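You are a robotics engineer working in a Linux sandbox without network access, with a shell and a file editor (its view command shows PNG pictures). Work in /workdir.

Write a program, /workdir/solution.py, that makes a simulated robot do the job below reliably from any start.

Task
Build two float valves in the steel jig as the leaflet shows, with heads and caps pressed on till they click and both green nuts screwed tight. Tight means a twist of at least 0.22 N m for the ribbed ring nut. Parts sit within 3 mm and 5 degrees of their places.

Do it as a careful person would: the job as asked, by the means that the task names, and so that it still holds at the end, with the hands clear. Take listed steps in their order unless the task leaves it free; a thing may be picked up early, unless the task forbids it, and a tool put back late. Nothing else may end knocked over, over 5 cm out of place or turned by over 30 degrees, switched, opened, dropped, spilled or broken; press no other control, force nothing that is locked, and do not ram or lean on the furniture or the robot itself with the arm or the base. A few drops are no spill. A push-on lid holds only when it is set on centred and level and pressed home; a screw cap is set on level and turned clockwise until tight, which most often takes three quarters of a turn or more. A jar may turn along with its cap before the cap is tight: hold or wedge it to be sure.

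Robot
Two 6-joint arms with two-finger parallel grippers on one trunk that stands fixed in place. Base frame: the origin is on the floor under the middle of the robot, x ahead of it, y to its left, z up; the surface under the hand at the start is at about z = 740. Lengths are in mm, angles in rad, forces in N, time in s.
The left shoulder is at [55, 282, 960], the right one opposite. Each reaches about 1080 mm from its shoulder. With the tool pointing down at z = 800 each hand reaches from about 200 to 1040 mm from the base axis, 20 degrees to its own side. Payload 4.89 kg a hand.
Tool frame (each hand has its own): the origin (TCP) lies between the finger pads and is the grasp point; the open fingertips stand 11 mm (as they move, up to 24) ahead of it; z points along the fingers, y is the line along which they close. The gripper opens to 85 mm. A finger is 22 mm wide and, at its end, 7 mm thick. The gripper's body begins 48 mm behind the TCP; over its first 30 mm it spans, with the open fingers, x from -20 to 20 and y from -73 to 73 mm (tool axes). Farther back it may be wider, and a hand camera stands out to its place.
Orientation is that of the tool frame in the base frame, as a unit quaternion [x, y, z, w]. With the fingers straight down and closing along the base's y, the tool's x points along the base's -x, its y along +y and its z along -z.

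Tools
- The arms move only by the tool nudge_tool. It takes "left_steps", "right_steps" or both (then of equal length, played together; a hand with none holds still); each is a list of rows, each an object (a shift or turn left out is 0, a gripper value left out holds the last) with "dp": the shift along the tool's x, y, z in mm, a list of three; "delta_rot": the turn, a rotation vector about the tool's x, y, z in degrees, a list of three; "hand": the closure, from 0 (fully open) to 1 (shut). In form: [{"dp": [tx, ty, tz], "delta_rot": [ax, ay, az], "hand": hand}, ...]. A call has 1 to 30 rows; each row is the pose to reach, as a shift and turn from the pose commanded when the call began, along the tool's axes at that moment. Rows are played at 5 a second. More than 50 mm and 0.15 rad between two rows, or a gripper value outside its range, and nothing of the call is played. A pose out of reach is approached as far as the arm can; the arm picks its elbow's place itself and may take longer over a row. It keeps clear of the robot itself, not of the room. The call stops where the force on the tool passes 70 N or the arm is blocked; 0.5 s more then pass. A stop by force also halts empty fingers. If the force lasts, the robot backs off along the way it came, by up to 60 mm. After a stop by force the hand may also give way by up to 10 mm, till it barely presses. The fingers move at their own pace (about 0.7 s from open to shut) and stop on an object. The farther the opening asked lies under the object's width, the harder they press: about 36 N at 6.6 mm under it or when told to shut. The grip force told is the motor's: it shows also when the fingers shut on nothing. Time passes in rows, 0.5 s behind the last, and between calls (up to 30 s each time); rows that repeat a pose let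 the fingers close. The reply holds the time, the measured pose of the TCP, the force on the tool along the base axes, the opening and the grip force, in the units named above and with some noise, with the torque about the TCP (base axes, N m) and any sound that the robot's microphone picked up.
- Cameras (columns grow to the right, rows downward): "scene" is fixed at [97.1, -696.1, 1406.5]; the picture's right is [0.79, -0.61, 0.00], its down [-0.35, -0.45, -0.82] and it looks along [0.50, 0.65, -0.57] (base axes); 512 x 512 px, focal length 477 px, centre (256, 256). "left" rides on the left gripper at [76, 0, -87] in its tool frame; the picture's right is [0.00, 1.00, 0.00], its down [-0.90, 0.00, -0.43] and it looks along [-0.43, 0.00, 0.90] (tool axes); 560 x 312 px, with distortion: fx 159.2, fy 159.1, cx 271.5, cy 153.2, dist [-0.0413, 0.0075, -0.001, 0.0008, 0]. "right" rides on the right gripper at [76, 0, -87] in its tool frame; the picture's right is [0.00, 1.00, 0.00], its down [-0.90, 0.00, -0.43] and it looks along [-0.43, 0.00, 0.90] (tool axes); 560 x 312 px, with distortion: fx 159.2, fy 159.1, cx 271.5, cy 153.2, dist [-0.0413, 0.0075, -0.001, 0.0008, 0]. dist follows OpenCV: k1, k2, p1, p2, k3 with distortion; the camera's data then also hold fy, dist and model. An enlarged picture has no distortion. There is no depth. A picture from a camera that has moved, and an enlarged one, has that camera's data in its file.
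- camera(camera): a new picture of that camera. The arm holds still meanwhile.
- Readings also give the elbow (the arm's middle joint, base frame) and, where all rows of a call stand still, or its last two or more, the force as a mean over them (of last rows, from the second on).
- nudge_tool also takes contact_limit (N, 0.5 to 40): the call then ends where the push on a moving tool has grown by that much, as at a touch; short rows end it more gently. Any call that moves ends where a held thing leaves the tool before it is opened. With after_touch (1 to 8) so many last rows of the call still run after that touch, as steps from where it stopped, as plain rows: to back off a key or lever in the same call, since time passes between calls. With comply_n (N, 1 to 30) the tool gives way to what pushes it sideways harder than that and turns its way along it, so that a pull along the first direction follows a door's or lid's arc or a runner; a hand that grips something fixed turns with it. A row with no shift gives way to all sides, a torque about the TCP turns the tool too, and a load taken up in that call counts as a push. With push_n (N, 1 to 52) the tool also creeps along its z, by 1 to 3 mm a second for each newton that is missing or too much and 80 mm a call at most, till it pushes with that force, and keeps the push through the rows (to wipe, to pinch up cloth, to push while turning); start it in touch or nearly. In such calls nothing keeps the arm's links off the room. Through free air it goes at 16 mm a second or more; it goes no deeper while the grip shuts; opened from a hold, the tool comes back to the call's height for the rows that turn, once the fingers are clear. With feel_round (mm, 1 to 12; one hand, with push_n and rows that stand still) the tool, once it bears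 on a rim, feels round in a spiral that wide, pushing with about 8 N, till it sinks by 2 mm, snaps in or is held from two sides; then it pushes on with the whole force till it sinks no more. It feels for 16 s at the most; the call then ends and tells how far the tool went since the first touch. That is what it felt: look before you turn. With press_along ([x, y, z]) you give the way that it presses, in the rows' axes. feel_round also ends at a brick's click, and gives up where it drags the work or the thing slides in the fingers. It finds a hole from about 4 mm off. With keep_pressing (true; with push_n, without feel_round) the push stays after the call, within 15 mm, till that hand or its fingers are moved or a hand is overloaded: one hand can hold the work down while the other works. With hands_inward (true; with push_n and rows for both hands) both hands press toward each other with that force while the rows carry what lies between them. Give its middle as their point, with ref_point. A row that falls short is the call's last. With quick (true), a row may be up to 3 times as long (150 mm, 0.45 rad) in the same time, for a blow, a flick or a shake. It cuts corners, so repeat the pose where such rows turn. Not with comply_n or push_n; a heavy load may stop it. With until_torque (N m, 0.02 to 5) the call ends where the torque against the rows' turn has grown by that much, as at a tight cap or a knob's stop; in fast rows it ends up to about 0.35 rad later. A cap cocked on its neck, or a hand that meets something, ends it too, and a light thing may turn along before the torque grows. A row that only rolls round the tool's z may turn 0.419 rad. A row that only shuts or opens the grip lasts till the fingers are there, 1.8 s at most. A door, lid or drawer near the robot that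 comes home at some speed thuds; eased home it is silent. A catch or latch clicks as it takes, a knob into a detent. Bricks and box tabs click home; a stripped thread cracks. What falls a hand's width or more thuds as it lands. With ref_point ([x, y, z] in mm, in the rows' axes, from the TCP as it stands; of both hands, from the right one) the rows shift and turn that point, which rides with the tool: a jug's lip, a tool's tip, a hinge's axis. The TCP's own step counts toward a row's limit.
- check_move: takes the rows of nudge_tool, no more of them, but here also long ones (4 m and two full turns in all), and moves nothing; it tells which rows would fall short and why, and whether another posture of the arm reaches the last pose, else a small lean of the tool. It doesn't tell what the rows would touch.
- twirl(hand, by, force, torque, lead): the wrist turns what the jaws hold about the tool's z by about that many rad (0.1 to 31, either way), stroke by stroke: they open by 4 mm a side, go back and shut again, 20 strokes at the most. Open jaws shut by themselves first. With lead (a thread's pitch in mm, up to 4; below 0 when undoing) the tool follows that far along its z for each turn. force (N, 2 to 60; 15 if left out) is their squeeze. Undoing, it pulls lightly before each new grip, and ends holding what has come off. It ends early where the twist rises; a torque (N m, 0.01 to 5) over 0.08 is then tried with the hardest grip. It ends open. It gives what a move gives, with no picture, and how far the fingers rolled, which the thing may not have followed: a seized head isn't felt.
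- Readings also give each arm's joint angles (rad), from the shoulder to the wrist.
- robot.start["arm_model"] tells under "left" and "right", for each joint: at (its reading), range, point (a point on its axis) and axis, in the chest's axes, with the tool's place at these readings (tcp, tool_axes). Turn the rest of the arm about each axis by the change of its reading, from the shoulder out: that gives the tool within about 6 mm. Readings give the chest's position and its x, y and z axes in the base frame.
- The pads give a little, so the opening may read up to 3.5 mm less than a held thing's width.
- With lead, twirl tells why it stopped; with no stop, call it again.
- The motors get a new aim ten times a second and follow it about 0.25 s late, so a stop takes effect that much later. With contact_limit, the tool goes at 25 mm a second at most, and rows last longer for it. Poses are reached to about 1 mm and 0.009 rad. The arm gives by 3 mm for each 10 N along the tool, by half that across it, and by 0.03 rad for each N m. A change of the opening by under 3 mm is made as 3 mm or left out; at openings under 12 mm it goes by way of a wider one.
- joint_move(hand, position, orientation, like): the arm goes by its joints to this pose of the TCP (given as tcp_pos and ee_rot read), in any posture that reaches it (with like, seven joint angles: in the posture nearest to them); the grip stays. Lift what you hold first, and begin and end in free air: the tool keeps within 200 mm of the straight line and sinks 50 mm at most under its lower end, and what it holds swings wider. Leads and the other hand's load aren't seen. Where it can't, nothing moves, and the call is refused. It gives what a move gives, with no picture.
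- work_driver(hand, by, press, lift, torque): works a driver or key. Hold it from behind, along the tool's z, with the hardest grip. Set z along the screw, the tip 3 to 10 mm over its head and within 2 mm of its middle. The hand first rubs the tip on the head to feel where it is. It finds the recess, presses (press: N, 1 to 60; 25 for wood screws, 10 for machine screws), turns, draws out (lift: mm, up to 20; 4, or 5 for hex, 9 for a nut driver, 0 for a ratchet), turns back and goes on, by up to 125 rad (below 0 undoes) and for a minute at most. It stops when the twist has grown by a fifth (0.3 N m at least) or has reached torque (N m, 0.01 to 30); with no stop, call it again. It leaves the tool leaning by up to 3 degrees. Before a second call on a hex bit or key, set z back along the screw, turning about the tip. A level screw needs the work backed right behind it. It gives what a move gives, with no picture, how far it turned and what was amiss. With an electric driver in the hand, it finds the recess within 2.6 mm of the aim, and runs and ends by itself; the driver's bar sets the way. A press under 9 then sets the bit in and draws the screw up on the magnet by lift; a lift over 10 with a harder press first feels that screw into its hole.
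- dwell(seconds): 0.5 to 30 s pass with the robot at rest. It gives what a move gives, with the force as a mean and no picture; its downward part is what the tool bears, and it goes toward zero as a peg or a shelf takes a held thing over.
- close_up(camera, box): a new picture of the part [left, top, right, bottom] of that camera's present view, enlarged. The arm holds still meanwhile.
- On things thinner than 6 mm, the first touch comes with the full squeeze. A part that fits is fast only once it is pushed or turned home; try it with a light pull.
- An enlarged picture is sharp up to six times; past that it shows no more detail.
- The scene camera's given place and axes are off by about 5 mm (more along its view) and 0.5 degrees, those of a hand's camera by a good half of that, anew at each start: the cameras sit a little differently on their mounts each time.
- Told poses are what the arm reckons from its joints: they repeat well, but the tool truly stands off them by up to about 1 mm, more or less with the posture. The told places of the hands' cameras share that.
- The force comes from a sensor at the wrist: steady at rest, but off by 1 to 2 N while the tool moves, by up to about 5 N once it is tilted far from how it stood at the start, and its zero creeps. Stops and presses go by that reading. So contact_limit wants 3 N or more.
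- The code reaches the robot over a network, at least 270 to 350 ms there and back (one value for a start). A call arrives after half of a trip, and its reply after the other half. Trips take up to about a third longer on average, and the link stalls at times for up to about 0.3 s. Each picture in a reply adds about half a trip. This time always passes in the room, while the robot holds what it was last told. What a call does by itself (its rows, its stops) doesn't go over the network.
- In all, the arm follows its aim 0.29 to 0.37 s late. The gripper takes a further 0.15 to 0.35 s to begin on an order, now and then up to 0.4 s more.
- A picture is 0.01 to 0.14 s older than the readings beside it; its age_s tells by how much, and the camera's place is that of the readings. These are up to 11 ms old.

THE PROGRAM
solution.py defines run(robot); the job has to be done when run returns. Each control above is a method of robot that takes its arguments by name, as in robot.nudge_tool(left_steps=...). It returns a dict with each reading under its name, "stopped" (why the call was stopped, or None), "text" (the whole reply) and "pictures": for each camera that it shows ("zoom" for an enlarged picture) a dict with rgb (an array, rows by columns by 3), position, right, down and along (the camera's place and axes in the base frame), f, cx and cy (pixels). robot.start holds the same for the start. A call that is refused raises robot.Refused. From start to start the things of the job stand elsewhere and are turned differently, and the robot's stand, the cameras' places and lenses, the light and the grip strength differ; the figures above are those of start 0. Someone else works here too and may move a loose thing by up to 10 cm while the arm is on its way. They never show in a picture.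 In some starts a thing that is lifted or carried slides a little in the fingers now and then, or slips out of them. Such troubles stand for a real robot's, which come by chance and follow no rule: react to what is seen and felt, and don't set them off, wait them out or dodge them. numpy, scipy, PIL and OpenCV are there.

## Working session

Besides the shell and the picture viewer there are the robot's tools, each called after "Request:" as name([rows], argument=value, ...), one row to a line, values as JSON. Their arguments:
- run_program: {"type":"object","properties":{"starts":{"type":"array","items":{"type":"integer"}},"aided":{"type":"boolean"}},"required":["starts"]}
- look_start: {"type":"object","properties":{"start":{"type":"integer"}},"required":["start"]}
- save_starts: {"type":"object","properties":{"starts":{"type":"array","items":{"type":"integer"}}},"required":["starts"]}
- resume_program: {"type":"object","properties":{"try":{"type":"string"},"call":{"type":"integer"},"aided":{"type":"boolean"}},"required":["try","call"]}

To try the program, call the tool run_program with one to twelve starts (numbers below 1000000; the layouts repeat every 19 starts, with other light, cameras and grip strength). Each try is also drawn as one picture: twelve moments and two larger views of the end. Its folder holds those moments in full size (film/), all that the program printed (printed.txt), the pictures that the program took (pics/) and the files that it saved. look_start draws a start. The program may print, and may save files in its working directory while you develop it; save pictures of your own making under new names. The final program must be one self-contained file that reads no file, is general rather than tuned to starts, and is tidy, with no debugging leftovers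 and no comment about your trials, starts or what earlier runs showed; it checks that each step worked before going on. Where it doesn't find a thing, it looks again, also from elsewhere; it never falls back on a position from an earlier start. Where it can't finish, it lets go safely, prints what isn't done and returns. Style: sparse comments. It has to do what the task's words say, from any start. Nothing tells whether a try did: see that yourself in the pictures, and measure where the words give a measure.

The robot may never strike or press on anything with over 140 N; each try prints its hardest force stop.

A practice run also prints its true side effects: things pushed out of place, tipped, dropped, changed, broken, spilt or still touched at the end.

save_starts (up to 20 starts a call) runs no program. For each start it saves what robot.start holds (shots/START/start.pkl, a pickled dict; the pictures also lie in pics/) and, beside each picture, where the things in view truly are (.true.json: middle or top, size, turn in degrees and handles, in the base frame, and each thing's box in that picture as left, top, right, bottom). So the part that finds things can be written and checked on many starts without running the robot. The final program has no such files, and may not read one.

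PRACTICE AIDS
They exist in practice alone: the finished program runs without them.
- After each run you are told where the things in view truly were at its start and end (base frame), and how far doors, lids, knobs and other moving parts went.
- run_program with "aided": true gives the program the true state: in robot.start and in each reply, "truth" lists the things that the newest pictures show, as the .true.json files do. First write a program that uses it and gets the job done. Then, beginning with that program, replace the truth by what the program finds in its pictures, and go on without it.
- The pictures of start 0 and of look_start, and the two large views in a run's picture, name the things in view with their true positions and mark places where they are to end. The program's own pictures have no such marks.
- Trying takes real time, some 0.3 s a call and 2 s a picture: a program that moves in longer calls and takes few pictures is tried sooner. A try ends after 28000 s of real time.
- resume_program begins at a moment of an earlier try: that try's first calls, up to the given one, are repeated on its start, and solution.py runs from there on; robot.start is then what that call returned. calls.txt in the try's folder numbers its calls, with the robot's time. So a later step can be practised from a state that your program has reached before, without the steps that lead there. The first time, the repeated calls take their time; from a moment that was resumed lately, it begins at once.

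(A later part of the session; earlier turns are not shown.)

```bash
cd /workdir && cat src/55_bench.py
```

```text
# How far ahead of the jig and to each side of it the cameras look, and the rating that a find needs.
SURVEYS = [((-60, 80, 220), (110, 270, 430), 0.73), ((-200, 0, 150), (0, 190, 350, 520), 0.62)]


class Valve:
    def __init__(self, name, socket):
        self.name, self.parts, self.doubts = name, {SOCKET: socket}, []

    @property
    def top(self):
        """The point on the valve's axis at the height of its highest part."""
        return max((part.top for part in self.parts.values()), key=lambda point: point[2])

    def is_under(self, thing):
        return norm((thing.middle - self.top)[:2]) < 25 and thing.top[2] > JIG_TOP


class Bench:
    """Knows where things are, and moves the hands among them."""

    def __init__(self, robot):
        self.hands = [Hand(robot, "left"), Hand(robot, "right")]
        self.jig = self.leaflet = None
        self.fixed, self.loose, self.valves, self.vacant = [], [], [], []
        self.surveys = cycle(SURVEYS)

    def other(self, hand):
        return self.hands[hand is self.hands[0]]

    def hand_at(self, place):
        return self.hands[int(place[1] < self.jig.p[1])]

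    def things(self):
        return self.fixed + self.loose + [part for valve in self.valves for part in valve.parts.values()]

    def near(self, hand, thing):
        """What may hide a thing from a hand's camera."""
        return thing.neighbours(self.things() + [self.other(hand).body])

    def room(self, hand, but=None):
        other = self.other(hand)
        bodies = [other.body] + ([other.load] if other.held and not but else [])
        return Room(hand, [thing for thing in self.things() if thing is not but] + bodies, other.chain.balls(other.q))

    def home(self, hand):
        return Pose(self.jig.p + [-70, hand.sign * 330, 250], DOWN)

    def travel(self, hand, goal, opening=None):
        middle = self.jig.p + [-50, hand.sign * 150, 250]
        ways = self.room(hand).ways(goal, max(hand.opening, opening or 0), middle)
        goals = next(filter(hand.approves, islice(ways, 15)), None)
        if not goals:
            raise OutOfReach(f"the {hand.side} arm has no free way to {goal.p.round()}")
        note("way", hand.side, [g.p.round() for g in goals])
        hand.move(*goals, opening=opening)

    def try_travel(self, hand, goal, opening=None):
        if hand.chain.posture(goal) is None or self.room(hand).gap(goal, max(hand.opening, opening or 0), hand.held) < 8:
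            return False
        try:
            self.travel(hand, goal, opening)
        except OutOfReach:
            return False
        return True

    def park(self, hand):
        if norm(hand.aim.p - self.home(hand).p) > 20:
            self.travel(hand, self.home(hand))

    def look_round(self, hand, thing, pose, shifts, count, opening=None):
        """Views of a thing from the first few places round a pose that are free."""
        views = []
        for shift in shifts:
            if len(views) < count and self.try_travel(hand, pose @ Pose(shift), opening):
                views.append(hand.look(thing.middle, 2 * thing.shape.size + 30))
        if not views:
            raise OutOfReach(f"the {hand.side} hand can't get to look at the {thing.shape.name}")
        return views

    def learn_jig(self):
        """Finds the jig with each hand, and from it how the cameras sit."""
        for hand in self.hands[::-1]:
            other = self.other(hand)
            other.move(Pose([560, other.sign * 380, 1080], DOWN))
            for x, y in ((660, 0), (560, 0), (660, 150), (560, -150), (760, 100)):
                hand.move(Pose([x, hand.sign * (40 + y) - 35, 1060], DOWN))
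                view = hand.snap([130, 20, 420, 180])
                hand.balance = view.white_balance()
                jig = find_jig(view)
                if jig and self.calibrate(hand, jig):
                    break
            else:
                raise Trouble("the jig was not found")
        self.fixed = [Thing(PLATE, self.jig @ Pose([-60, 0, PLATE_TOP - JIG_TOP]))]
        self.valves = [Valve(hand.side, Thing(SOCKET, self.jig @ pose)) for hand, (_, pose) in zip(self.hands, SOCKETS.members)]

    def calibrate(self, hand, jig):
        views = []
        for R, aside, distance in ((DOWN, -70, 260), (DOWN, 240, 240), (turn(X, -25 * hand.sign) @ DOWN, 0, 200),
                                   (turn(Y, -25) @ DOWN, 0, 175), (down(90), 0, 150), (DOWN, 0, 150), (down(-90), 0, 150)):
            pose = Pose(jig.p + Y * hand.sign * aside, R).back(distance)
            if hand.reaches(pose):
                hand.move(pose)
                views += [hand.look(jig @ [0, y, 0], 80) for y in (60, -60)]
        hand.mount = MOUNT
        sockets = calibrate(hand, views, jig) if len(views) >= 6 else None
        note("calibrated", hand.side, len(views), sockets and (sockets.pose.p, sockets.support), hand.mount.p - MOUNT.p)
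        if not sockets or sockets.support < 0.3:
            return False
        self.jig = self.jig or Pose([*sockets.pose.p[:2], JIG_TOP], sockets.pose.R)
        hand.align(self.jig.p - sockets.pose.p)
        return True

    def sweep(self, hand, spots):
        """Wide views from above these spots; the hand leans to see those that it can't get over."""
        views = []
        self.park(self.other(hand))
        for x, y in spots:
            for lean, z in ((0, 1010), (0, 1050), (15, 1010), (30, 990), (40, 960)):
                if self.try_travel(hand, Pose([x - 5.5 * lean, y, z], turn(Y, -lean) @ DOWN), 85):
                    views.append(hand.snap([135, 22, 409, 175]))
                    break
        return views

    def survey(self):
        """Looks over the whole bench, each time from other places."""
        views, (rows, columns, rating) = [], next(self.surveys)
        for hand in self.hands:
            spots = [self.jig.p[:2] + [x, hand.sign * y] for i, x in enumerate(rows) for y in columns[::(-1) ** i]]
            views += self.sweep(hand, spots)
        low, high = self.jig.p[:2] + [min(rows) - 160, -max(columns) - 210], self.jig.p[:2] + [400, max(columns) + 210]
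        low = np.r_[low, TABLE]
        first = self.leaflet is None
        if first:
            self.leaflet = find_leaflet(views, low, high)
            if self.leaflet is None:
                raise Trouble("the leaflet was not found")
            self.fixed.insert(0, self.leaflet)
        self.update(views, low, high, rating)
        if first:
            self.fixed += find_holders(views, low, high, self.loose)

    def search(self, place):
        """Looks again at the bench round a place."""
        hand = self.hand_at(place)
        if hand.held:
            hand = self.other(hand)
        spots = [place[:2] + [x, y] for x, y in ((-60, -110), (-60, 110), (0, 0), (70, 110), (70, -110))]
        self.update(self.sweep(hand, spots), np.r_[place[:2] - 170, TABLE], place[:2] + 170)

    def missing(self):
        known = self.things() + [hand.held for hand in self.hands if hand.held]
        return [shape for shape in PARTS for _ in range(2 - sum(thing.shape is shape for thing in known))]

    def forget(self, thing):
        """Notes that a close look didn't show a loose part at its place."""
        self.loose.remove(thing)
        self.vacant.append(thing)

    def update(self, views, low, high, rating=0.73):
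        """Forgets the loose parts in a box that are no longer there, and looks for all that are missing."""
        def enough(thing):
            return rating + 0.1 * sum(old.shape is thing.shape and norm(old.middle - thing.middle) < 20 for old in self.vacant)
        for thing in list(self.loose):
            seen = [view for view in views_of_thing(thing, views) if view.shows(thing.middle, 10)]
            if len(seen) > 1 and (low[:2] < thing.middle[:2]).all() and (thing.middle[:2] < high).all():
                fit(thing, seen, thing.neighbours(self.things()), reach=2.5, freedom=(3, 3, 1, 5, 5, 5))
                if thing.support < 0.45:
                    note("gone", thing.shape.name, thing.middle, thing.support)
                    self.loose.remove(thing)
        if self.missing() and views:
            known = [thing for thing in self.things() if thing.shape not in HOLDERS]
            found = find_parts(self.missing(), views, low, high, known, enough)
            note("found", [(t.shape.name, t.middle.round(), round(t.tilt), round(t.support, 2)) for t in found])
            self.loose += found
```

```bash
cd /workdir && sed -n 1,260p src/60_job.py
```

```text
STEREO = [(-20, 45, 0), (-20, -45, 0), (0, 0, 0), (25, 35, -10), (25, -35, -10), (0, 0, -40)]
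UPRIGHT = (1.5, 1.5, 0.2, 0.3, 0.3, 2)


def retreat(hand):
    """How far a hand draws back to be clear of the part that it lets go."""
    return hand.grip.depth + hand.held.shape.radius + 25


class Picker(Bench):
    """Picks parts up, and passes them between the hands till one holds them by the top."""

    def __init__(self, robot):
        super().__init__(robot)
        self.failed, self.attempt = [], 0

    def best_grip(self, hand, thing, room=None):
        def extra(grip, pose):
            cost = sum(40 for R in self.failed if norm(pose.R - R) < 0.8)
            if thing.shape is HEAD and grip.kind == "top":
                cost += 0.004 * wrap(yaw_of(grip.pose.R) - 90) ** 2
            return cost
        return (room or self.room(hand, thing)).best_grip(thing, extra)

    @contextmanager
    def avoiding(self, pose):
        """Makes grips like this pose dearer if there is no way to it."""
        try:
            yield
        except OutOfReach:
            self.failed.append(pose.R)
            raise

    def grip_on(self, hand, thing):
        grip = self.best_grip(hand, thing)[0]
        if grip is None:
            raise Lost(f"there is no way to grip the {thing.shape.name}", thing.middle)
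        return grip

    def locate(self, hand, thing):
        """Measures a part from near by, on the bench or in the other hand, and returns the views."""
        grip = self.best_grip(hand, thing)[0]
        if grip:
            above, opening = (thing.pose @ grip.pose).back(approach(thing, grip) + 10), grip.opening
        else:
            above, opening = Pose(thing.middle + Z * (thing.shape.size + 80), DOWN), 60
        with self.avoiding(above):
            views, others = self.look_round(hand, thing, above, STEREO, 3, opening), self.near(hand, thing)
        if thing in self.loose:
            seen = find_again(thing, views, others)
        else:
            seen = fit(slide(thing.copy(), views, level_shifts(3.6), others), views, others, 2.5, (3, 3, 3, 3, 3, 4))
        note_fit("locate", seen, views, others)
        if min(seen.support, seen.latest) > 0.42:
            thing.pose = seen.pose
        elif thing in self.loose:
            self.forget(thing)
            raise Lost(f"the {thing.shape.name} has gone from its place", thing.middle)
        return views

    def take(self, hand, thing):
        """Looks at a part and closes the fingers on it."""
        views = self.locate(hand, thing)
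        grip = self.grip_on(hand, thing)
        goal = thing.pose @ grip.pose
        note("grip", hand.side, thing.shape.name, grip.kind, grip.depth, grip.opening, goal.p, yaw_of(goal.R), angle(goal.axis, -Z))
        above = goal.back(approach(thing, grip))
        with self.avoiding(above):
            self.travel(hand, above, grip.opening)
        hand.settle(above)
        try:
            if hand.feel(goal, 8, 10) and norm(hand.pose.p - goal.p) > 3.5:
                self.failed.append(goal.R)
                raise Lost(f"the fingers met something at the {thing.shape.name}", thing.middle)
            views, others = views + [hand.look(thing.middle, min(2 * thing.shape.size + 20, 110))], self.near(hand, thing)
            fit(thing, views, others, reach=1.5, freedom=(1, 1, 1, 1, 1, 2))
            note_fit("take", thing, views, others)
            if thing.latest < 0.25 and thing in self.loose:
                self.loose.remove(thing)
                raise Lost(f"the {thing.shape.name} has gone from between the fingers", thing.middle)
            if not hand.close_on(grip.width):
                self.failed.append(goal.R)
                raise Lost(f"the fingers didn't close on the {thing.shape.name}", thing.middle)
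        except Lost:
            note("opening", hand.opening)
            hand.jaws(grip.opening)
            hand.move(above, step=20)
            raise
        hand.held, hand.grip, hand.width = Thing(thing.shape, centred(hand.pose.inv() @ thing.pose)), grip, hand.opening

    def lift(self, hand):
        """Draws a part straight back till it is free."""
        room = self.room(hand)
        goals = [hand.aim.back(by) for by in range(45, 200, 15)]
        hand.move(next((goal for goal in goals if room.gap(goal, hand.opening, hand.held) > 8), goals[0]), step=15)

    def fetch(self, shape):
        """Picks up the handiest loose part of a shape, but first one that is perched on a valve."""
        if not any(thing.shape is shape for thing in self.loose):
            self.survey()
        options = []
        for thing in [thing for thing in self.loose if thing.shape is shape]:
            near, perched = self.hand_at(thing.middle), any(valve.is_under(thing) for valve in self.valves)
            for hand, more in ((near, 0), (self.other(near), 50)):
                options.append((not perched, self.best_grip(hand, thing)[1] + more, hand, thing))
                if options[-1][1] < np.inf:
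                    break
        if not options:
            raise Trouble(f"no {shape.name} was found")
        _, _, hand, thing = min(options, key=lambda option: option[:2])
        self.park(self.other(hand))
        self.take(hand, thing)
        self.loose.remove(thing)
        self.lift(hand)
        return hand

    def feel_hold(self, hand):
        """Finds how the part lies in the fingers now; it may have slid."""
        load = hand.load
        views = [hand.look(load.middle, 2 * load.shape.size + 25)]
        slide(load, views, np.outer(np.arange(-2, 14.1, 0.7), -Z))
        fit(load, views, reach=2.5, freedom=(0.6, 0.3, 4, 0.5, 2, 2), frame=hand.pose.R)
        note_fit("hold", load, views, [])
        note("in hand", hand.held.pose.p, (hand.pose.inv() @ load.pose).p, angle(load.pose.axis, hand.load.pose.axis))
        if load.support > 0.3:
            hand.held.pose = hand.pose.inv() @ load.pose

    def offer(self, giver):
        """The pose in which one hand shows its part so that the other can take it from above."""
        taker, room, held = self.other(giver), self.room(giver), giver.held
        turns = [turn(Z, -giver.sign * yaw) @ turn(Y, pitch - 90) @ DOWN @ turn(Z, roll)
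                 for yaw in (25, 45, 5, 65) for pitch in (0, 15, 30, -15) for roll in (0, 180, 90, -90)]
        tilts = np.array([angle(R @ held.pose.axis, Z) for R in turns]).round(-1)
        best, least = None, np.inf
        for i in np.argsort(tilts, kind="stable"):
            for x, y, z in ((-125, 0, 130), (-125, 50, 160), (-150, 0, 190)):
                pose = Pose(self.jig.p + [x, -giver.sign * y, z], turns[i])
                if least < 50 + 1.2 * tilts[i]:
                    continue
                q, back = (giver.chain.posture(pose.back(by)) for by in (0, retreat(giver) + 10))
                if q is None or back is None or room.arm_gap(back) < 0:
                    continue
                if min(room.gap(pose, giver.opening, held), room.arm_gap(q)) > 12:
                    shown = Room(taker, self.things() + [Thing(giver.body.shape, pose)], giver.chain.balls(q))
                    cost = self.best_grip(taker, Thing(held.shape, pose @ held.pose), shown)[1]
                    best, least = (pose, cost) if cost < least else (best, least)
                    break
        if best is None:
            raise Trouble(f"the {held.shape.name} can't be handed over")
        return best

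    def hand_over(self, giver):
        taker = self.other(giver)
        self.park(taker)
        self.travel(giver, self.offer(giver))
        self.feel_hold(giver)
        thing = giver.load
        try:
            self.take(taker, thing)
        except Lost as trouble:
            raise Trouble(str(trouble)) from None
        clear = giver.aim.back(retreat(giver))
        giver.release(giver.grip.opening)
        giver.move(clear, step=15)

    def hold_by_top(self, shape):
        for _ in range(6):
            hand = next((hand for hand in self.hands if hand.held), None) or self.fetch(shape)
            if hand.grip.kind == "top":
                self.park(self.other(hand))
                return hand
            if hand.grip.kind == "slant":
                self.set_down(hand)
            else:
                self.hand_over(hand)
        raise Trouble(f"the {shape.name} can't be turned upright")

    def set_down(self, hand):
        """Lays the held part on a free spot of the bench."""
        self.park(self.other(hand))
        room, axis = self.room(hand), DOWN @ hand.held.pose.axis
        R = swing(axis, {"side": unit(axis * [1, 1, 0]), "bottom": -Z}.get(hand.grip.kind, Z)) @ DOWN
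        for x, y in product((-180, -230), (150, 260, 40, 370)):
            low = Pose(self.jig.p + [x, hand.sign * y, 0], R)
            low = low.shifted(Z * (TABLE - lowest(low, hand.opening, hand.held)))
            if room.gap(low, 85, hand.held) > 20 and self.try_travel(hand, low.shifted(Z * 30)):
                hand.feel(low.shifted(-Z * 3), 5)
                self.loose.append(hand.load)
                hand.release(hand.grip.opening)
                hand.move(hand.aim.back(60), step=15)
                return
        raise OutOfReach(f"there is no room to lay the {hand.held.shape.name} down")


# The height of each part's lower end in the finished valve, and the part that it goes onto.
SEATS = {TUBE: (757, SOCKET), COLLAR: (806, TUBE), GUARD: (830, TUBE), FLOAT: (833.5, TUBE), FILTER: (895, TUBE),
         HEAD: (909, TUBE), DIAPHRAGM: (952, HEAD), INSERT: (956, HEAD), NUT: (952, INSERT), CAP: (970.5, INSERT)}
# How far over its seat a part may come to rest before it is turned or pressed home.
SHORT = {TUBE: 10, HEAD: 14, NUT: 9, CAP: 13}
NECK, TIGHT = 917, 0.35


class Job(Picker):
    """Builds the valves, step by step."""

    def spout_error(self, head):
        return wrap(head.yaw - heading(-self.jig.R[:, 1]))

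    def upright(self, hand, point, yaw):
        """The tool's pose that stands the held part on a point."""
        R = swing(down(yaw) @ hand.held.pose.axis, Z) @ down(yaw)
        return Pose(point - R @ hand.held.pose.p, R)

    def choose_valve(self, hand):
        """The nearest valve that lacks the held part, and the tool's turn over it."""
        shape, room = hand.held.shape, self.room(hand)
        wish = -self.spout_error(Thing(HEAD, Pose([0, 0, 0], DOWN) @ hand.held.pose)) if shape is HEAD else 0
        for valve in self.valves[::hand.sign]:
            for yaw in sorted(np.r_[wish, -120:121:30], key=lambda yaw: abs(wrap(yaw - wish))) if shape not in valve.parts else ():
                high, low = (self.upright(hand, valve.top + Z * z, yaw) for z in (25, 3))
                postures = [hand.chain.posture(pose) for pose in (high, low)]
                if all(q is not None and room.arm_gap(q) > 5 for q in postures) and room.gap(low, hand.grip.opening) > 3:
                    return valve, yaw
        raise OutOfReach(f"the {hand.side} hand can't bring the {shape.name} to its valve")

    def aim_at(self, hand, valve, yaw):
        """Measures the held part and its mate, and stops just over the valve."""
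        mate = valve.parts[SEATS[hand.held.shape][1]]
        end = Thing(CAP, Pose(mate.top - Z * 12))
        shifts = [(-45, 25, 0), (-45, -25, 0), (-10, 50, 0), (-10, -50, 0), (0, 0, 0)]
        above = self.upright(hand, valve.top + Z * 25, yaw)
        for first, reach in ((0, 2.5), (2, 6)):
            views = self.look_round(hand, end if mate.shape is TUBE else mate, above, shifts[first:], 2)
            others = self.near(hand, mate)
            seen = fit(mate.copy(), views, others, reach, UPRIGHT)
            note_fit("mate", seen, views, others)
            note("mate", mate.top, seen.top)
            if seen.support > 0.35:
                break
        else:
            raise Trouble(f"the {mate.shape.name} of the {valve.name} valve isn't at its place")
        mate.pose = seen.pose
        self.feel_hold(hand)
        hover = self.upright(hand, np.r_[mate.top[:2], valve.top[2] + 5], yaw)
        self.travel(hand, hover.shifted(Z * 15))
        hand.move(hover, step=15)
        hand.settle(hover)

    def set_on(self, hand, valve, yaw):
        """Lowers the held part onto a valve, as far as it goes lightly or the fingers can go."""
        shape, room = hand.held.shape, self.room(hand)
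        for attempt in range(3):
            self.aim_at(hand, valve, yaw)
            hover, seat = hand.aim, SEATS[shape][0]
            drop = next(z for z in np.arange(-2, 99.0)
                        if room.gap(hover.shifted(Z * (seat + z - hand.load.pose.p[2])), hand.width + 4) > 1.2 or z > 90)
            goal = hover.shifted(Z * (seat + drop - hand.load.pose.p[2]))
            enough = seat + max(SHORT.get(shape, 0), drop + 3, 2.5)
```

```bash
cd /workdir && sed -n 260,503p src/60_job.py
```

```text
            enough = seat + max(SHORT.get(shape, 0), drop + 3, 2.5)
            hand.feel(goal, 10, 4)
            if hand.load.pose.p[2] > enough and attempt:
                hand.play([hand.aim] * 2, push_n=8, feel_round=4)
                hand.feel(Pose([*hand.aim.p[:2], goal.p[2]], hand.aim.R), 10, 4)
            note("set on", shape.name, valve.name, "bottom", hand.load.pose.p, "seat", seat, "drop", drop, hand.force)
            if hand.load.pose.p[2] <= enough and (shape is not TUBE or self.find_flats(hand)):
                return
            hand.move(Pose([*hand.aim.p[:2], hover.p[2] + 15], hand.aim.R), step=15)
        raise Trouble(f"the {shape.name} doesn't go onto the {valve.name} valve")

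    def find_flats(self, hand):
        """Turns the tube under a light push till its hexagon sinks into the socket."""
        for _ in range(3):
            if hand.load.pose.p[2] > SEATS[TUBE][0] + 2.5:
                free = hand.force[2]
                hand.play([hand.aim.shifted(-Z * 2.5)] * 3)
                for _ in range(14):
                    note("flats", hand.load.pose.p[2], hand.force[2] - free)
                    if hand.force[2] - free < 3:
                        break
                    hand.play([hand.aim.turned(turn(Z, 5), hand.load.top)] * 2)
                else:
                    return False
                hand.feel(hand.aim.shifted(-Z * 10), 8, 2)
        return hand.load.pose.p[2] <= SEATS[TUBE][0] + 2.5

    def off_centre(self, valve, thing, views):
        """How far the filter lies beside the middle of the tube's end; the head would catch on its flange."""
        tube, seated = valve.parts[TUBE].copy(), thing.stood_on([*thing.middle[:2], SEATS[FILTER][0]])
        others = [part for part in valve.parts.values() if part.shape is not TUBE]
        fit(tube, views, others + [seated], 2.5, UPRIGHT)
        guesses = [seated.stood_on([*tube.top[:2] + [ahead, 0], SEATS[FILTER][0]]) for ahead in (-0.8, 0, 0.8)]
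        seated = max((fit(guess, views, others + [tube], 1.5, UPRIGHT) for guess in guesses), key=lambda seen: seen.support)
        note_fit("centre", seated, views, others + [tube])
        note("off centre", (seated.middle - tube.top)[:2] * 100, tube.support, seated.support)
        return (seated.middle - tube.top) * [1, 1, 0]

    def centre(self, hand, valve):
        """Shifts the held filter to the middle of the tube."""
        for enough in (*np.linspace(0.3, 0.6, 9), np.inf):
            hand.feel(hand.aim.shifted(-Z * 6), 5, 1.5)
            off = self.off_centre(valve, hand.load, [hand.look(valve.top, 50)])
            note("   at", hand.pose.p * 10)
            if norm(off) < enough:
                return
            hand.move(hand.aim.shifted(Z * 2.5 - off))

    def press(self, hand, valve):
        """Presses the held part till it clicks, at need once more with the shut fingertips."""
        top = hand.load.top
        clicked = hand.press_till_click()
        self.let_go(hand, valve)
        if not clicked:
            hand.move(Pose(top + Z * (tip_ahead(0) + 6), hand.aim.R), opening=0, step=5)
            hand.feel(hand.aim.shifted(-Z * 20), 5, 2)
            clicked = hand.press_till_click()
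            hand.move(hand.aim.shifted(Z * 60), step=15)
        return clicked

    def screw(self, hand, valve):
        """Screws the nut tight while the other hand keeps the head from turning; undoes it if it jams."""
        helper, head = self.other(hand), valve.parts[HEAD]
        hold = Pose([*head.top[:2], 926] - 7 * self.jig.R[:, 1], self.jig.R @ turn(Y, -80) @ DOWN).back(9.6)
        rolled, tight = 0, False
        self.travel(helper, hold.back(70), 70)
        helper.settle(hold.back(70))
        if not helper.feel(hold, 8, 10) and helper.close_on(56):
            hand.held = None
            while not tight and rolled < 40:
                by, tight = hand.twirl(12, TIGHT)
                rolled += max(by, 1)
                note("twirl", by, tight, hand.pose.p, hand.torque * 100, helper.opening)
            tight = tight and rolled > 11
            if not tight:
                hand.twirl(-min(rolled + 4, 25), 1)
        helper.jaws(70)
        helper.move(hold.back(70), step=15)
        self.park(helper)
        self.let_go(hand, valve)
        return tight

    def let_go(self, hand, valve):
        """Opens as widely as there is room for, since even one pad can drag a part along, and rises."""
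        room, width = self.room(hand), hand.grip.width
        least = min(room.gap(hand.pose, width + 4) - 0.3, 1.5)
        opening = next(width + more for more in (13, 10, 7, 4) if room.gap(hand.pose, width + more) > least)
        hand.release(max(hand.opening, opening))
        note("let go", hand.side, hand.pose.p, hand.opening - width, hand.force)
        hand.move(Pose([*hand.aim.p[:2], max(valve.top[2] + 50, hand.aim.p[2] + 45)], hand.aim.R), step=15)

    def fasten(self, hand, valve):
        """Makes the part fast in its own way, lets go of it and tells whether it holds."""
        if hand.held.shape in (HEAD, CAP):
            return self.press(hand, valve)
        if hand.held.shape is NUT:
            return self.screw(hand, valve)
        if hand.held.shape is FILTER:
            self.centre(hand, valve)
        self.let_go(hand, valve)
        return True

    def inspect(self, hand, valve, thing):
        """Looks for a loose part on a valve, moves it to where it is seen and tells whether that is its seat."""
        seat, mate = SEATS[thing.shape][0], valve.parts[SEATS[thing.shape][1]]
        above = Pose([*mate.top[:2], max(valve.top[2], thing.top[2]) + 55], DOWN)
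        rises, views = np.outer(np.arange(0, max(thing.pose.p[2] - seat, 0) + 6), Z), []
        for shifts in (STEREO, STEREO[2:]):
            seated = thing.stood_on([*mate.top[:2], seat])
            views += self.look_round(hand, seated, above, shifts, 2, 60)
            others = [other for other in self.near(hand, seated) if other is not thing]
            free = fit(slide(seated.copy(), views, rises, others), views, others, 4, (3, 3, 4, 8, 8, 20))
            fit(seated, views, others, reach=2.5, freedom=(2, 2, 0.15, 0.3, 0.3, 10))
            note_fit("inspect", seated, views, others)
            note("inspect", thing.shape.name, valve.name, seated.pose.p - [*mate.top[:2], seat], seated.support, "free", free.middle - seated.middle, free.tilt, free.support)
            if seated.support > max(0.35, free.support - 0.1) and norm(seated.top[:2] - mate.top[:2]) < 3.5:
                thing.pose = seated.stood_on([*seated.top[:2], seat]).pose
                return thing.shape is not FILTER or norm(self.off_centre(valve, thing, views)) < 0.68 or self.attempt > 2
        if free.support < 0.4:
            self.loose.remove(thing)
            raise Lost(f"the {thing.shape.name} isn't on the {valve.name} valve", valve.top)
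        thing.pose = free.pose
        return False

    def read_head(self, hand, valve):
        """Measures how far a valve's spout is turned from its way, and where the top of the valve is."""
        head, summit, views = valve.parts[HEAD], valve.parts.get(CAP, valve.parts[HEAD]), []
        for yaw in (90, 0, -90):
            above = Pose([*head.top[:2], valve.top[2] + 45], down(yaw))
            views += self.look_round(hand, head, above, [(15, 35, 0), (15, -35, 0)] + STEREO, 2, 62)
            others = self.near(hand, head)
            turns = [Thing(HEAD, Pose(head.pose.p, turn(Z, roll))) for roll in np.arange(0, 360, 4)]
            scores = np.array([plainness(guess, views, others, 0.45) for guess in turns])
            seen = fit(turns[scores.argmax()], views, others, reach=1.5, freedom=(1, 1, 0.3, 0.3, 0.3, 10))
            rival = scores[np.abs(wrap(4 * (np.arange(90) - scores.argmax()))) > 15].max()
            note_fit("spout", seen, views, others)
            note("spout", valve.name, self.spout_error(seen), "lead", scores.max() - rival)
            if scores.max() > rival + 10:
                head.pose = seen.stood_on([*seen.top[:2], SEATS[HEAD][0]]).pose
                seen = fit(summit.copy(), views, self.near(hand, summit), 2.5, (2, 2, 0.3, 2, 2, 3))
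                return self.spout_error(head), seen.top
        raise Trouble(f"the spout of the {valve.name} valve isn't seen")

    def true_up(self, valve):
        """Grips a valve's head from above and turns it till it stands upright, its spout to the right as in the leaflet."""
        hand, knob = self.hand_at(valve.top), valve.parts.get(NUT, valve.parts[HEAD])
        grip = hand.grip = grips(knob.shape)[0]
        neck = np.r_[valve.parts[SOCKET].top[:2], NECK]
        self.park(self.other(hand))
        for enough in np.linspace(1.2, 2.4, 7):
            error, top = self.read_head(hand, valve)
            point, lean = np.r_[valve.parts[HEAD].top[:2], knob.pose.p[2] + grip.pose.p[2]], angle(top - neck, Z)
            note("true up", valve.name, error, "lean", lean, (top - neck)[:2])
            if abs(error) > 1.8:
                start, goal, torque = Pose(point, down(error / 2)), Pose(point, down(-error / 2)), 0.2
            elif lean > enough:
                start = Pose(point, down(wrap(heading(top - neck) - 90, 180)))
                goal, torque = start.turned(turn(np.cross(top - neck, Z), min(lean, 4) + 0.8), neck), 0.5
            else:
                return
            self.travel(hand, start.back(50), grip.opening)
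            hand.settle(start.back(50))
            if not hand.feel(start, 8, 10) and hand.close_on(grip.width):
                rows = hand.route([goal], 10, 4)[0]
                hand.play(rows + rows[-1:] * 2, until_torque=torque)
                note("swivel", error, hand.torque * 100, hand.force)
            self.let_go(hand, valve)
        if CAP in valve.parts:
            valve.doubts.append("its head doesn't stay upright with the spout to the right")

    def add(self, shape):
        """Adds one part to a valve that lacks it."""
        hand = self.hold_by_top(shape)
        valve, yaw = self.choose_valve(hand)
        hand.sounds.clear()
        try:
            self.set_on(hand, valve, yaw)
            thing = hand.load
            fast = self.fasten(hand, valve)
        except Slipped as slip:
            if not valve.is_under(slip.thing):
                raise
            thing, fast = slip.thing, shape not in SHORT
            self.let_go(hand, valve)
        self.loose.append(thing)
        seated = self.inspect(hand, valve, thing)
        if seated and not fast and shape in (HEAD, CAP):
            valve.doubts.append(f"its {shape.name} was pressed on but didn't click")
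        elif not fast or not seated and shape not in (HEAD, NUT, CAP):
            raise Trouble(f"the {shape.name} doesn't sit right on the {valve.name} valve")
        self.loose.remove(thing)
        valve.parts[shape] = thing
        self.failed.clear()

    def persist(self, step, *arguments):
        """Does a step; after a trouble it looks round or takes a new hold, and tries again."""
        trouble = None
        for self.attempt in range(8):
            note_state(self)
            try:
                for hand in self.hands:
                    if hand.held and self.attempt and self.attempt % 2 == 0:
                        self.set_down(hand)
                if isinstance(trouble, Lost):
                    self.search(trouble.place)
                return step(*arguments)
            except Trouble as error:
                note("TROUBLE", error)
                trouble = error
        raise trouble

    def build(self):
        if not self.jig:
            self.learn_jig()
            self.persist(self.survey)
        for shape in PARTS:
            while not all(shape in valve.parts for valve in self.valves):
                self.persist(self.add, shape)
            if shape in (HEAD, CAP):
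                for valve in self.valves:
                    self.persist(self.true_up, valve)

    def clear_away(self):
        for hand in self.hands:
            if hand.held:
                self.set_down(hand)
        for hand in self.hands:
            self.park(hand)


def run(robot):
    job = Job(robot)
    try:
        job.build()
    except Trouble as trouble:
        print(f"The job isn't done: {trouble}.")
    for valve in job.valves:
        faults = valve.doubts + [f"it lacks the {shape.name}" for shape in PARTS if shape not in valve.parts]
        print(f"The {valve.name} valve " + (f"isn't done: {'; '.join(faults)}." if faults else "has all its parts."))
    try:
        if job.valves:
            job.persist(job.clear_away)
    except Trouble as trouble:
        print(f"The hands aren't clear: {trouble}.")
```

```bash
cd /workdir && cat dev/t_drop.py dev/dry.py dev/dryn.sh dev/build.py dev/sum.sh dev/lg.sh; nproc
```

```text
"""how often a part that lies anywhere near the jig has no grip"""
import sys; args=sys.argv[1:]
exec(open('/workdir/dev/lib.py').read())
class Stub:
    Refused=KeyError
    def __init__(s,i): s.start=pickle.load(open(f'/workdir/shots/{i}/start.pkl','rb'))
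def bench(i,shape):
    job=Job(Stub(i)); F=pickle.load(open(f'/workdir/dev/fixed_{i}.pkl','rb'))
    job.jig=Pose(F['jig']); job.leaflet=Thing(LEAFLET,Pose(*F['leaf']))
    job.fixed=[job.leaflet,Thing(PLATE,job.jig@Pose([-60,0,-50]))]+[Thing(HOLDERS[k],Pose(p)) for k,p in F['holders']]
    job.valves=[Valve(h.side,Thing(SOCKET,job.jig@p)) for h,(_,p) in zip(job.hands,SOCKETS.members)]
    k=PARTS.index(shape)
    job.loose=[Thing(SH[n],Pose(p,R)) for n,p,R in pickle.load(open(f'/workdir/dev/found_{i}.pkl','rb')) if PARTS.index(SH[n])>k]
    for v in job.valves:
        for s in PARTS[:k]: v.parts[s]=Thing(s,Pose([*v.top[:2],SEATS[s][0]],turn(Z,-90)))
    for h in job.hands: h.aim=h.pose=job.home(h); h.q=h.chain.posture(h.aim)
    return job
LIE={TUBE:86,COLLAR:90,GUARD:90,FLOAT:90,FILTER:85,HEAD:80,INSERT:109,CAP:90,NUT:90,DIAPHRAGM:135}
N=int(args[0])
for name in args[1:]:
    shape=SH[name]; rng=np.random.default_rng(1); res={}; t0=time.time(); bad=[]
    for n in range(N):
        job=bench(int(rng.integers(19)),shape)
        cls=rng.choice(['lie'] if shape in(TUBE,FILTER) else ['lie','up','down'])
        for _ in range(200):
            R=turn(Z,rng.uniform(0,360))@turn(Y,{'lie':LIE[shape],'up':0,'down':180}[cls])@turn(Z,rng.choice([-130,130]))
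            p=job.jig.p+[rng.uniform(-110,110),rng.uniform(-200,200),0]
            t=Thing(shape,Pose(p-R@shape.middle,R)); d=np.abs(p-job.jig.p)
            level=PLATE_TOP if d[0]<60 and d[1]<115 else MAT if d[1]>150 else TABLE
            t.pose=t.pose.shifted(Z*(level+0.1-t.cloud[:,2].min()))
            if min(o.distance(t.cloud).min() for o in job.things())>0: break
        job.loose.append(t)
        gs=[job.best_grip(job.hand_at(t.middle),t)]
        if gs[0][0] is None: gs.append(job.best_grip(job.other(job.hand_at(t.middle)),t))
        g=gs[-1][0]; key=(cls,'plate' if level==PLATE_TOP else 'off')
        res.setdefault(key,[]).append(g.kind if g else 'NONE')
        if not g: bad.append((cls[0],*(t.middle-job.jig.p)[:2].round().astype(int).tolist()))
    print(name,'%.1fs'%((time.time()-t0)/N),' | '.join(f"{k[0]}/{k[1]} "+','.join(f'{x}{v.count(x)}' for x in sorted(set(v))) for k,v in sorted(res.items())),flush=True)
    if '-v' in sys.argv[0:1]: print('     ',bad)
"""kinematic dry run of the planner on detected layouts"""
import sys; args=sys.argv[1:]
exec(open('/workdir/dev/lib.py').read())
VERB='-v' in args; args=[a for a in args if a!='-v']
def note(*w):
    if VERB or w[0] in('TROUBLE',): print('   ',*w)
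    if w[0]=='grip' and (w[3]!='top' or w[5]<HOLDS[SH[w[2]]]['top'][0][0]+10 or w[4]<HOLDS[SH[w[2]]]['top'][0][2] or w[8]>25) and (VERB or w[3]=='slant'): print('   ',*[round(float(x)) if isinstance(x,float) else x for x in w])
def note(*w,_n=note):
    _n(*w)
    if w[0]=='way' and len(w[2])>1 and time.time()-T0[0]>3: print('    slow way',w[1:],round(time.time()-T0[0]))
    T0[0]=time.time()
T0=[time.time()]
def ok(thing,*a,**k):
    if sys._getframe(1).f_code.co_name=="read_head": thing.pose=Pose(thing.pose.p,turn(Z,SP[0]))
    thing.support=thing.latest=1; thing.expected=100; return thing
fit=slide=find_again=spout_turned=ok
def plainness(t,*a): return -abs(wrap(t.yaw-SP[0]))*2
SP=[-90]
def best_fit(things,*a,**k): return ok(things[0])
Hand.look=Hand.snap=lambda s,*a: None
class Dry:
    width=0; Refused=KeyError
    def __init__(s,i):
        s.start=pickle.load(open(f'/workdir/shots/{i}/start.pkl','rb')); s.r=dict(s.start); s.rows=0; s.calls=0
        s.ch={k:Chain(s.start,k) for k in('left','right')}
    def nudge_tool(s,left_steps=None,right_steps=None,contact_limit=None,**o):
        k='left' if left_steps else 'right'; rows=left_steps or right_steps; r=s.r; assert len(rows)<=30
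        P=Pose(r[k+'_tcp_pos'],Rotation.from_quat(r[k+'_ee_rot']).as_matrix()); q=np.array(r[k+'_joint angles'])[Chain.JOINTS]
        r['heard']=None; r['stopped']=None; last=P; s.calls+=1; s.rows+=len(rows)+5
        if sys._getframe(3).f_code.co_name=='press_till_click': r['heard']='snap'
        for row in rows:
            T=P@Pose(row['dp'],spin(np.radians(row['delta_rot'])))
            assert norm(T.p-last.p)<50 and norm(rotvec(last.R.T@T.R))<0.419
            q=s.ch[k].solve(T,q); assert q is not None,T.p
            assert (q>s.ch[k].range[:,0]).all() and (q<s.ch[k].range[:,1]).all(),q
            last=T
            if 'hand' in row:
                w=85*(1-row['hand']); closing=sys._getframe(3).f_code.co_name=='jaws' and w<r[k+'_opening']
                r[k+'_opening']=(w+12 if w else 11) if closing else w; r[k+'_gripper_force']=35 if closing else 0
        r[k+'_tcp_pos']=last.p; r[k+'_ee_rot']=Rotation.from_matrix(last.R).as_quat(); a=np.zeros(7); a[Chain.JOINTS]=q; r[k+'_joint angles']=a
        return r
    def check_move(s,**k): return {'text':'every row'}
    def twirl(s,**k): return dict(s.r,**{'fingers rolled':18,'stopped':'torque asked'})
def scramble(job,seed):
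    rng=np.random.default_rng(seed)
    for t in job.loose:
        if rng.random()<0.45 or (t.shape is TUBE and 10<t.tilt<80): continue
        for _ in range(30):
            R=turn(Z,rng.uniform(0,360))@t.pose.R
            if t.shape in(TUBE,FILTER,HEAD) and rng.random()<0.4: R=turn(Z,rng.uniform(0,360))@turn(Y,{TUBE:86,FILTER:85,HEAD:80}[t.shape])@turn(Z,rng.choice([-130,130]))
            elif t.shape not in(TUBE,FILTER,HEAD) and t.tilt<30: R=turn(Z,rng.uniform(0,360))@turn(Y,rng.uniform(5,23 if t.shape is DIAPHRAGM else 14)*(rng.random()<0.35))
            a=rng.uniform(0,7); p=t.middle+rng.uniform(0,100)*np.array([np.cos(a),np.sin(a),0])
            n=Thing(t.shape,Pose(p-R@t.shape.middle,R)); n.pose=n.pose.shifted(Z*(MAT-n.cloud[:,2].min()))
            on_plate=(np.abs(n.cloud[:,:2]-job.jig.p[:2])<[64,119]).all(1).any()
            if not on_plate and min(o.distance(n.cloud).min() for o in job.things() if o is not t)>12 and job.leaflet.distance(n.middle+Z*60)>50 and (job.leaflet.pose.inv()@n.middle)[2]>0: t.pose=n.pose; break
for seed in map(int,args):
    i=seed%19
    DRY=Dry(i); job=Job(DRY); F=pickle.load(open(f'/workdir/dev/fixed_{i}.pkl','rb'))
    job.jig=Pose(F['jig']); job.leaflet=Thing(LEAFLET,Pose(*F['leaf']))
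    job.fixed=[job.leaflet,Thing(PLATE,job.jig@Pose([-60,0,-50]))]+[Thing(HOLDERS[k],Pose(p)) for k,p in F['holders']]
    job.valves=[Valve(h.side,Thing(SOCKET,job.jig@p)) for h,(_,p) in zip(job.hands,SOCKETS.members)]
    job.loose=[Thing(SH[n],Pose(p,R)) for n,p,R in pickle.load(open(f'/workdir/dev/found_{i}.pkl','rb'))]
    for t in job.loose:
        if t.shape is DIAPHRAGM and 750.5<t.middle[2]<757 and t.pose.p[2]>741 and abs(t.middle[2]-753)>1.2:
            t.pose=Pose([*t.middle[:2],747],turn(X,-22*np.sign(job.jig.p[1]-t.middle[1])))
        elif t.tilt<7 or t.shape is DIAPHRAGM: t.pose=Pose([*t.middle[:2],752 if t.pose.p[2]>750 else MAT if t.pose.p[2]>743 else TABLE],turn(Z,heading(t.pose.R[:,0])))
    if seed>=19: scramble(job,seed)
    job.search=lambda p: None
    def nosurvey(*a): raise Trouble('survey')
    t0=time.time(); print('layout',seed,i,job.jig.p)
    n=sum(len(job.sweep(h,[job.jig.p[:2]+[x,h.sign*y] for k,x in enumerate((-60,80,220)) for y in (110,270,430)[::(-1)**k]])) for h in job.hands)
    job.survey=nosurvey; job.off_centre=lambda *a: np.zeros(3)
    _rs=job.read_head; cnt=[0]
    def rs(h,v,_rs=_rs,cnt=cnt):
        k=cnt[0]%4; cnt[0]+=1; SP[0]=-102 if k==0 else -90; e,top=_rs(h,v)
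        return e,np.r_[v.parts[SOCKET].top[:2]+[(0,0),(2.5,0.1),(2.5,-0.1),(0,0)][k],top[2]]
    job.read_head=rs
    try: job.build()
    except Trouble as e: print('   FAILED',e,[(t.shape.name,(t.middle-job.jig.p*[1,1,0]).round(),round(t.tilt)) for t in job.loose if t.shape.name in str(e)])
    print('    views',n,'cpu %.0f'%(time.time()-t0),'calls',DRY.calls,'sim %.0f s'%(DRY.rows/5),'spouts',[round(job.spout_error(v.parts[HEAD])) for v in job.valves if HEAD in v.parts],flush=True)
cd /workdir; export OMP_NUM_THREADS=1 OPENBLAS_NUM_THREADS=1; python dev/dry.py $(seq $1 2 $2) > /tmp/o1 2>&1 & python dev/dry.py $(seq $(($1+1)) 2 $2) > /tmp/o2 2>&1; wait
cat /tmp/o1 /tmp/o2 | awk '/^layout/{h=$2" "$3; next} /views/{n++; c=$4>c?$4:c; next} {print h, $0} END{print n " done; max cpu " c}' | sed 's/array//g; s/  */ /g' | uniq -c | cut -c1-220
"""python dev/build.py [final | RUN CALL]"""
import glob, pickle, re, sys
src = ''.join(open(f).read() for f in sorted(glob.glob('/workdir/src/*.py')))
if sys.argv[1:] == ['final']:
    src = ''.join(l for l in src.splitlines(True) if not re.match(r'\s*note(_\w+)?\(', l))
else:
    src += '\nRESUME = %r\n' % ((pickle.dumps(pickle.load(open(f'/workdir/runs/{sys.argv[1]}/log.pkl', 'rb'))['states'][int(sys.argv[2])]), int(sys.argv[2])) if sys.argv[1:] else None,) + open('/workdir/dev/devlog.py').read()
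compile(src, 'solution.py', 'exec')
open('/workdir/solution.py', 'w').write(src)
for d in /workdir/runs/$1_start*; do echo "== $(basename $d): $(tr '\n' ' ' < $d/printed.txt | cut -c1-200)"; grep "TROUBLE\|END\|BLOCKED\|SHORT\|Error\|thud\|crack" $d/log.txt | sed 's/array//g; s/  */ /g' | cut -c1-${W:-150}; done
awk -F'[][ ]' -v a=$2 -v b=$3 '$2>=a && $2<=b' /workdir/runs/$1/log.txt | grep -v "STATE\|rated$4" | sed 's/array//g; s/  */ /g' | cut -c1-${W:-190}
2
```

```bash
cd /workdir && cat dev/run.py dev/devlog.py; ls runs | tail -30; ls runs/047_start79
```

```text
exec(open('/workdir/dev/lib.py').read())
ALLSH={s.name:s for s in (*PARTS,SOCKET)}|{'plate':PLATE,'leaflet':LEAFLET,'sockets':SOCKETS}|{f'holder{i}':s for i,s in enumerate(HOLDERS)}
def unpack(t): return Thing(gripper(int(t[0][7:])) if t[0].startswith('gripper') else ALLSH[t[0]],Pose(t[1],t[2]))
class Run:
    def __init__(s,name):
        s.dir=glob.glob(f'/workdir/runs/{name}*')[0]; s.name=s.dir.split('/')[-1]; s.L=pickle.load(open(s.dir+'/log.pkl','rb')); s.fits=s.L['fits']
        s.pics=sorted(glob.glob(s.dir+'/pics/*_zoom.png'),key=lambda f:int(f.split('/')[-1].split('_')[0]))[-len(s.L['views']):]
    def view(s,i):
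        d=s.L['views'][i]; h=FakeHand(d['side']); h.mount=Pose(*d['mount']); h.balance=d['balance']; h.shift=d['shift']; h.opening=d['opening']
        v=View(dict(d['pic'],rgb=np.array(Image.open(s.pics[i]).convert('RGB'))),h); v.call=d['call']; return v
    def calls(s,a,b): return [s.view(i) for i,d in enumerate(s.L['views']) if a<=d['call']<=b]
    def fit(s,i):
        f=s.fits[i]; return unpack(f['thing']),[s.view(j) for j in f['views']],[unpack(o) for o in f['others']]
    def ids(s,tag=None,name=None): return [i for i,f in enumerate(s.fits) if tag in(None,f['tag']) and name in(None,f['thing'][0])]
    def tiles(s,i,plain=False,zoom=1):
        t,V,O=s.fit(i); return [overlay(v,[] if plain else [t],O,zoom=zoom,text=f"{s.name} {i} {s.fits[i]['tag']} c{v.call}") for v in V]
    def show(s,ids,cols=4,**k): montage([x for i in ids for x in s.tiles(i,**k)],cols)
    def state(s,call=None):
        S=s.L['states']; return S[max(k for k in S if call is None or k<=call)]


import pickle, sys, time, traceback, os
np.set_printoptions(precision=1, suppress=True, linewidth=250, legacy='1.25')
_LOG = open('log.txt', 'w', buffering=1)
_FITS, _VIEWS, _N = [], [], dict(calls=0, clock=0)
_SHAPES = {s.name: s for s in (*PARTS, SOCKET)} | {'plate': PLATE, 'leaflet': LEAFLET, 'sockets': SOCKETS} | {f'holder{i}': s for i, s in enumerate(HOLDERS)}
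def _pack(t):
    name = next((k for k, s in _SHAPES.items() if s is t.shape), None)
    return (name or 'gripper%d' % round(2 * t.shape.centres[0][1] - 7), t.pose.p, t.pose.R)
def _unpack(t):
    return Thing(_SHAPES[t[0]], Pose(t[1], t[2]))
def note(*words):
    print(f"[{_N['calls']} {_N['clock']:.0f}s]", *(round(float(w), 2) if isinstance(w, (float, np.floating)) else w for w in words), file=_LOG)
def note_view(view, picture):
    view.index = len(_VIEWS)
    _VIEWS.append(dict(call=_N['calls'], side=view.hand.side, opening=view.opening, shift=view.hand.shift, hand=view.hand,
                       pic={k: v for k, v in picture.items() if k != 'rgb'}))
def note_fit(tag, thing, views, others):
    note('  fit', len(_FITS), tag, thing.shape.name, thing.middle, 'tilt', thing.tilt, 'support', thing.support, 'latest', thing.latest)
    _FITS.append(dict(tag=tag, thing=_pack(thing), views=[v.index for v in views], others=[_pack(o) for o in others], support=thing.support))
def note_reply(hand, reply):
    _N['clock'], _N['text'] = reply['clock'], reply.get('text', '')
    if reply.get('stopped') or reply.get('heard'):
        note('    reply', hand.side, hand.pose.p, 'F', hand.force, 'open', hand.opening, (reply['stopped'] or '')[:110], reply.get('heard') or '')
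def note_check(hand, text):
    if 'every row' not in text:
        note('    CHECK', hand.side, text[:200])
def note_short(hand, off, stopped):
    if not stopped:
        note('    SHORT', hand.side, off.p, np.degrees(rotvec(off.R)), 'F', hand.force, 'q', hand.q * 10, '|', _N['text'].split('clock')[0][:400].replace('\n', ' '))
def note_state(job):
    hands = [dict(mount=(h.mount.p, h.mount.R), balance=h.balance, bias=h.bias, shift=h.shift, aim=(h.aim.p, h.aim.R), width=h.width,
                  held=h.held and _pack(h.held), grip=h.grip and tuple(h.grip._replace(pose=(h.grip.pose.p, h.grip.pose.R)))) for h in job.hands]
    state = dict(hands=hands, jig=(job.jig.p, job.jig.R), fixed=[_pack(t) for t in job.fixed], loose=[_pack(t) for t in job.loose],
                 valves=[(v.name, [_pack(t) for t in v.parts.values()]) for v in job.valves], start=_N['start'])
    note('STATE')
    _N.setdefault('states', {})[_N['calls']] = state
class _Counted:
    def __init__(self, robot):
        self._robot, self.Refused, self.start = robot, robot.Refused, robot.start
    def __getattr__(self, name):
        def call(**kw):
            reply = getattr(self._robot, name)(**kw)
            _N['calls'] += 1
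            return reply
        return call
def _restore(job, state):
    for h, s in zip(job.hands, state['hands']):
        h.mount, h.balance, h.bias, h.shift, h.width = Pose(*s['mount']), s['balance'], s['bias'], s['shift'], s['width']
        h.read(h.robot.start)
        h.aim = Pose(*s['aim'])
        h.held = s['held'] and _unpack(s['held'])
        h.grip = s['grip'] and Grip(*s['grip'])._replace(pose=Pose(*s['grip'][3]))
    job.jig, job.fixed, job.loose = Pose(*state['jig']), [_unpack(t) for t in state['fixed']], [_unpack(t) for t in state['loose']]
    job.leaflet = job.fixed[0]
    for name, parts in state['valves']:
        parts = [_unpack(t) for t in parts]
        job.valves.append(Valve(name, parts[0]))
        job.valves[-1].parts = {t.shape: t for t in parts}
_run = run
def run(robot):
    robot = _Counted(robot)
    keys = ('arm_model', 'chest position', 'chest axes', 'pictures')
    if RESUME:
        state = pickle.loads(RESUME[0])
        robot.start = dict(robot.start, **state['start'])
        _N['calls'] = RESUME[1]
        init = Job.__init__
        def restored(self, robot):
            init(self, robot)
            _restore(self, state)
        Job.__init__ = restored
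    _N['start'] = {k: robot.start[k] for k in keys}
    _N['start']['pictures'] = {s: {k: v for k, v in p.items() if k != 'rgb'} for s, p in robot.start['pictures'].items()}
    t0, t1 = time.process_time(), time.time()
    try:
        _run(robot)
    except Exception as e:
        note(traceback.format_exc())
        print('ERR', repr(e))
    finally:
        import resource; note('END cpu', time.process_time() - t0, 'real', time.time() - t1, 'MB', resource.getrusage(resource.RUSAGE_SELF).ru_maxrss // 1024)
        for v in _VIEWS:
            hand = v.pop('hand')
            v.update(mount=(hand.mount.p, hand.mount.R), balance=hand.balance)
        pickle.dump(dict(fits=_FITS, views=_VIEWS, states=_N.get('states')), open('log.pkl', 'wb'))
040_start40
041_start54
042_start54
043_start54
044_start54
045_start54
046_start58
046_start59
046_start60
046_start61
046_start62
046_start64
046_start65
046_start69
046_start72
046_start73
046_start74
046_start75
047_start76
047_start78
047_start79
047_start80
047_start82
047_start83
047_start85
047_start86
047_start87
047_start88
047_start89
047_start90
calls.txt
film
film.png
log.pkl
log.txt
pics
printed.txt
solution.py
```

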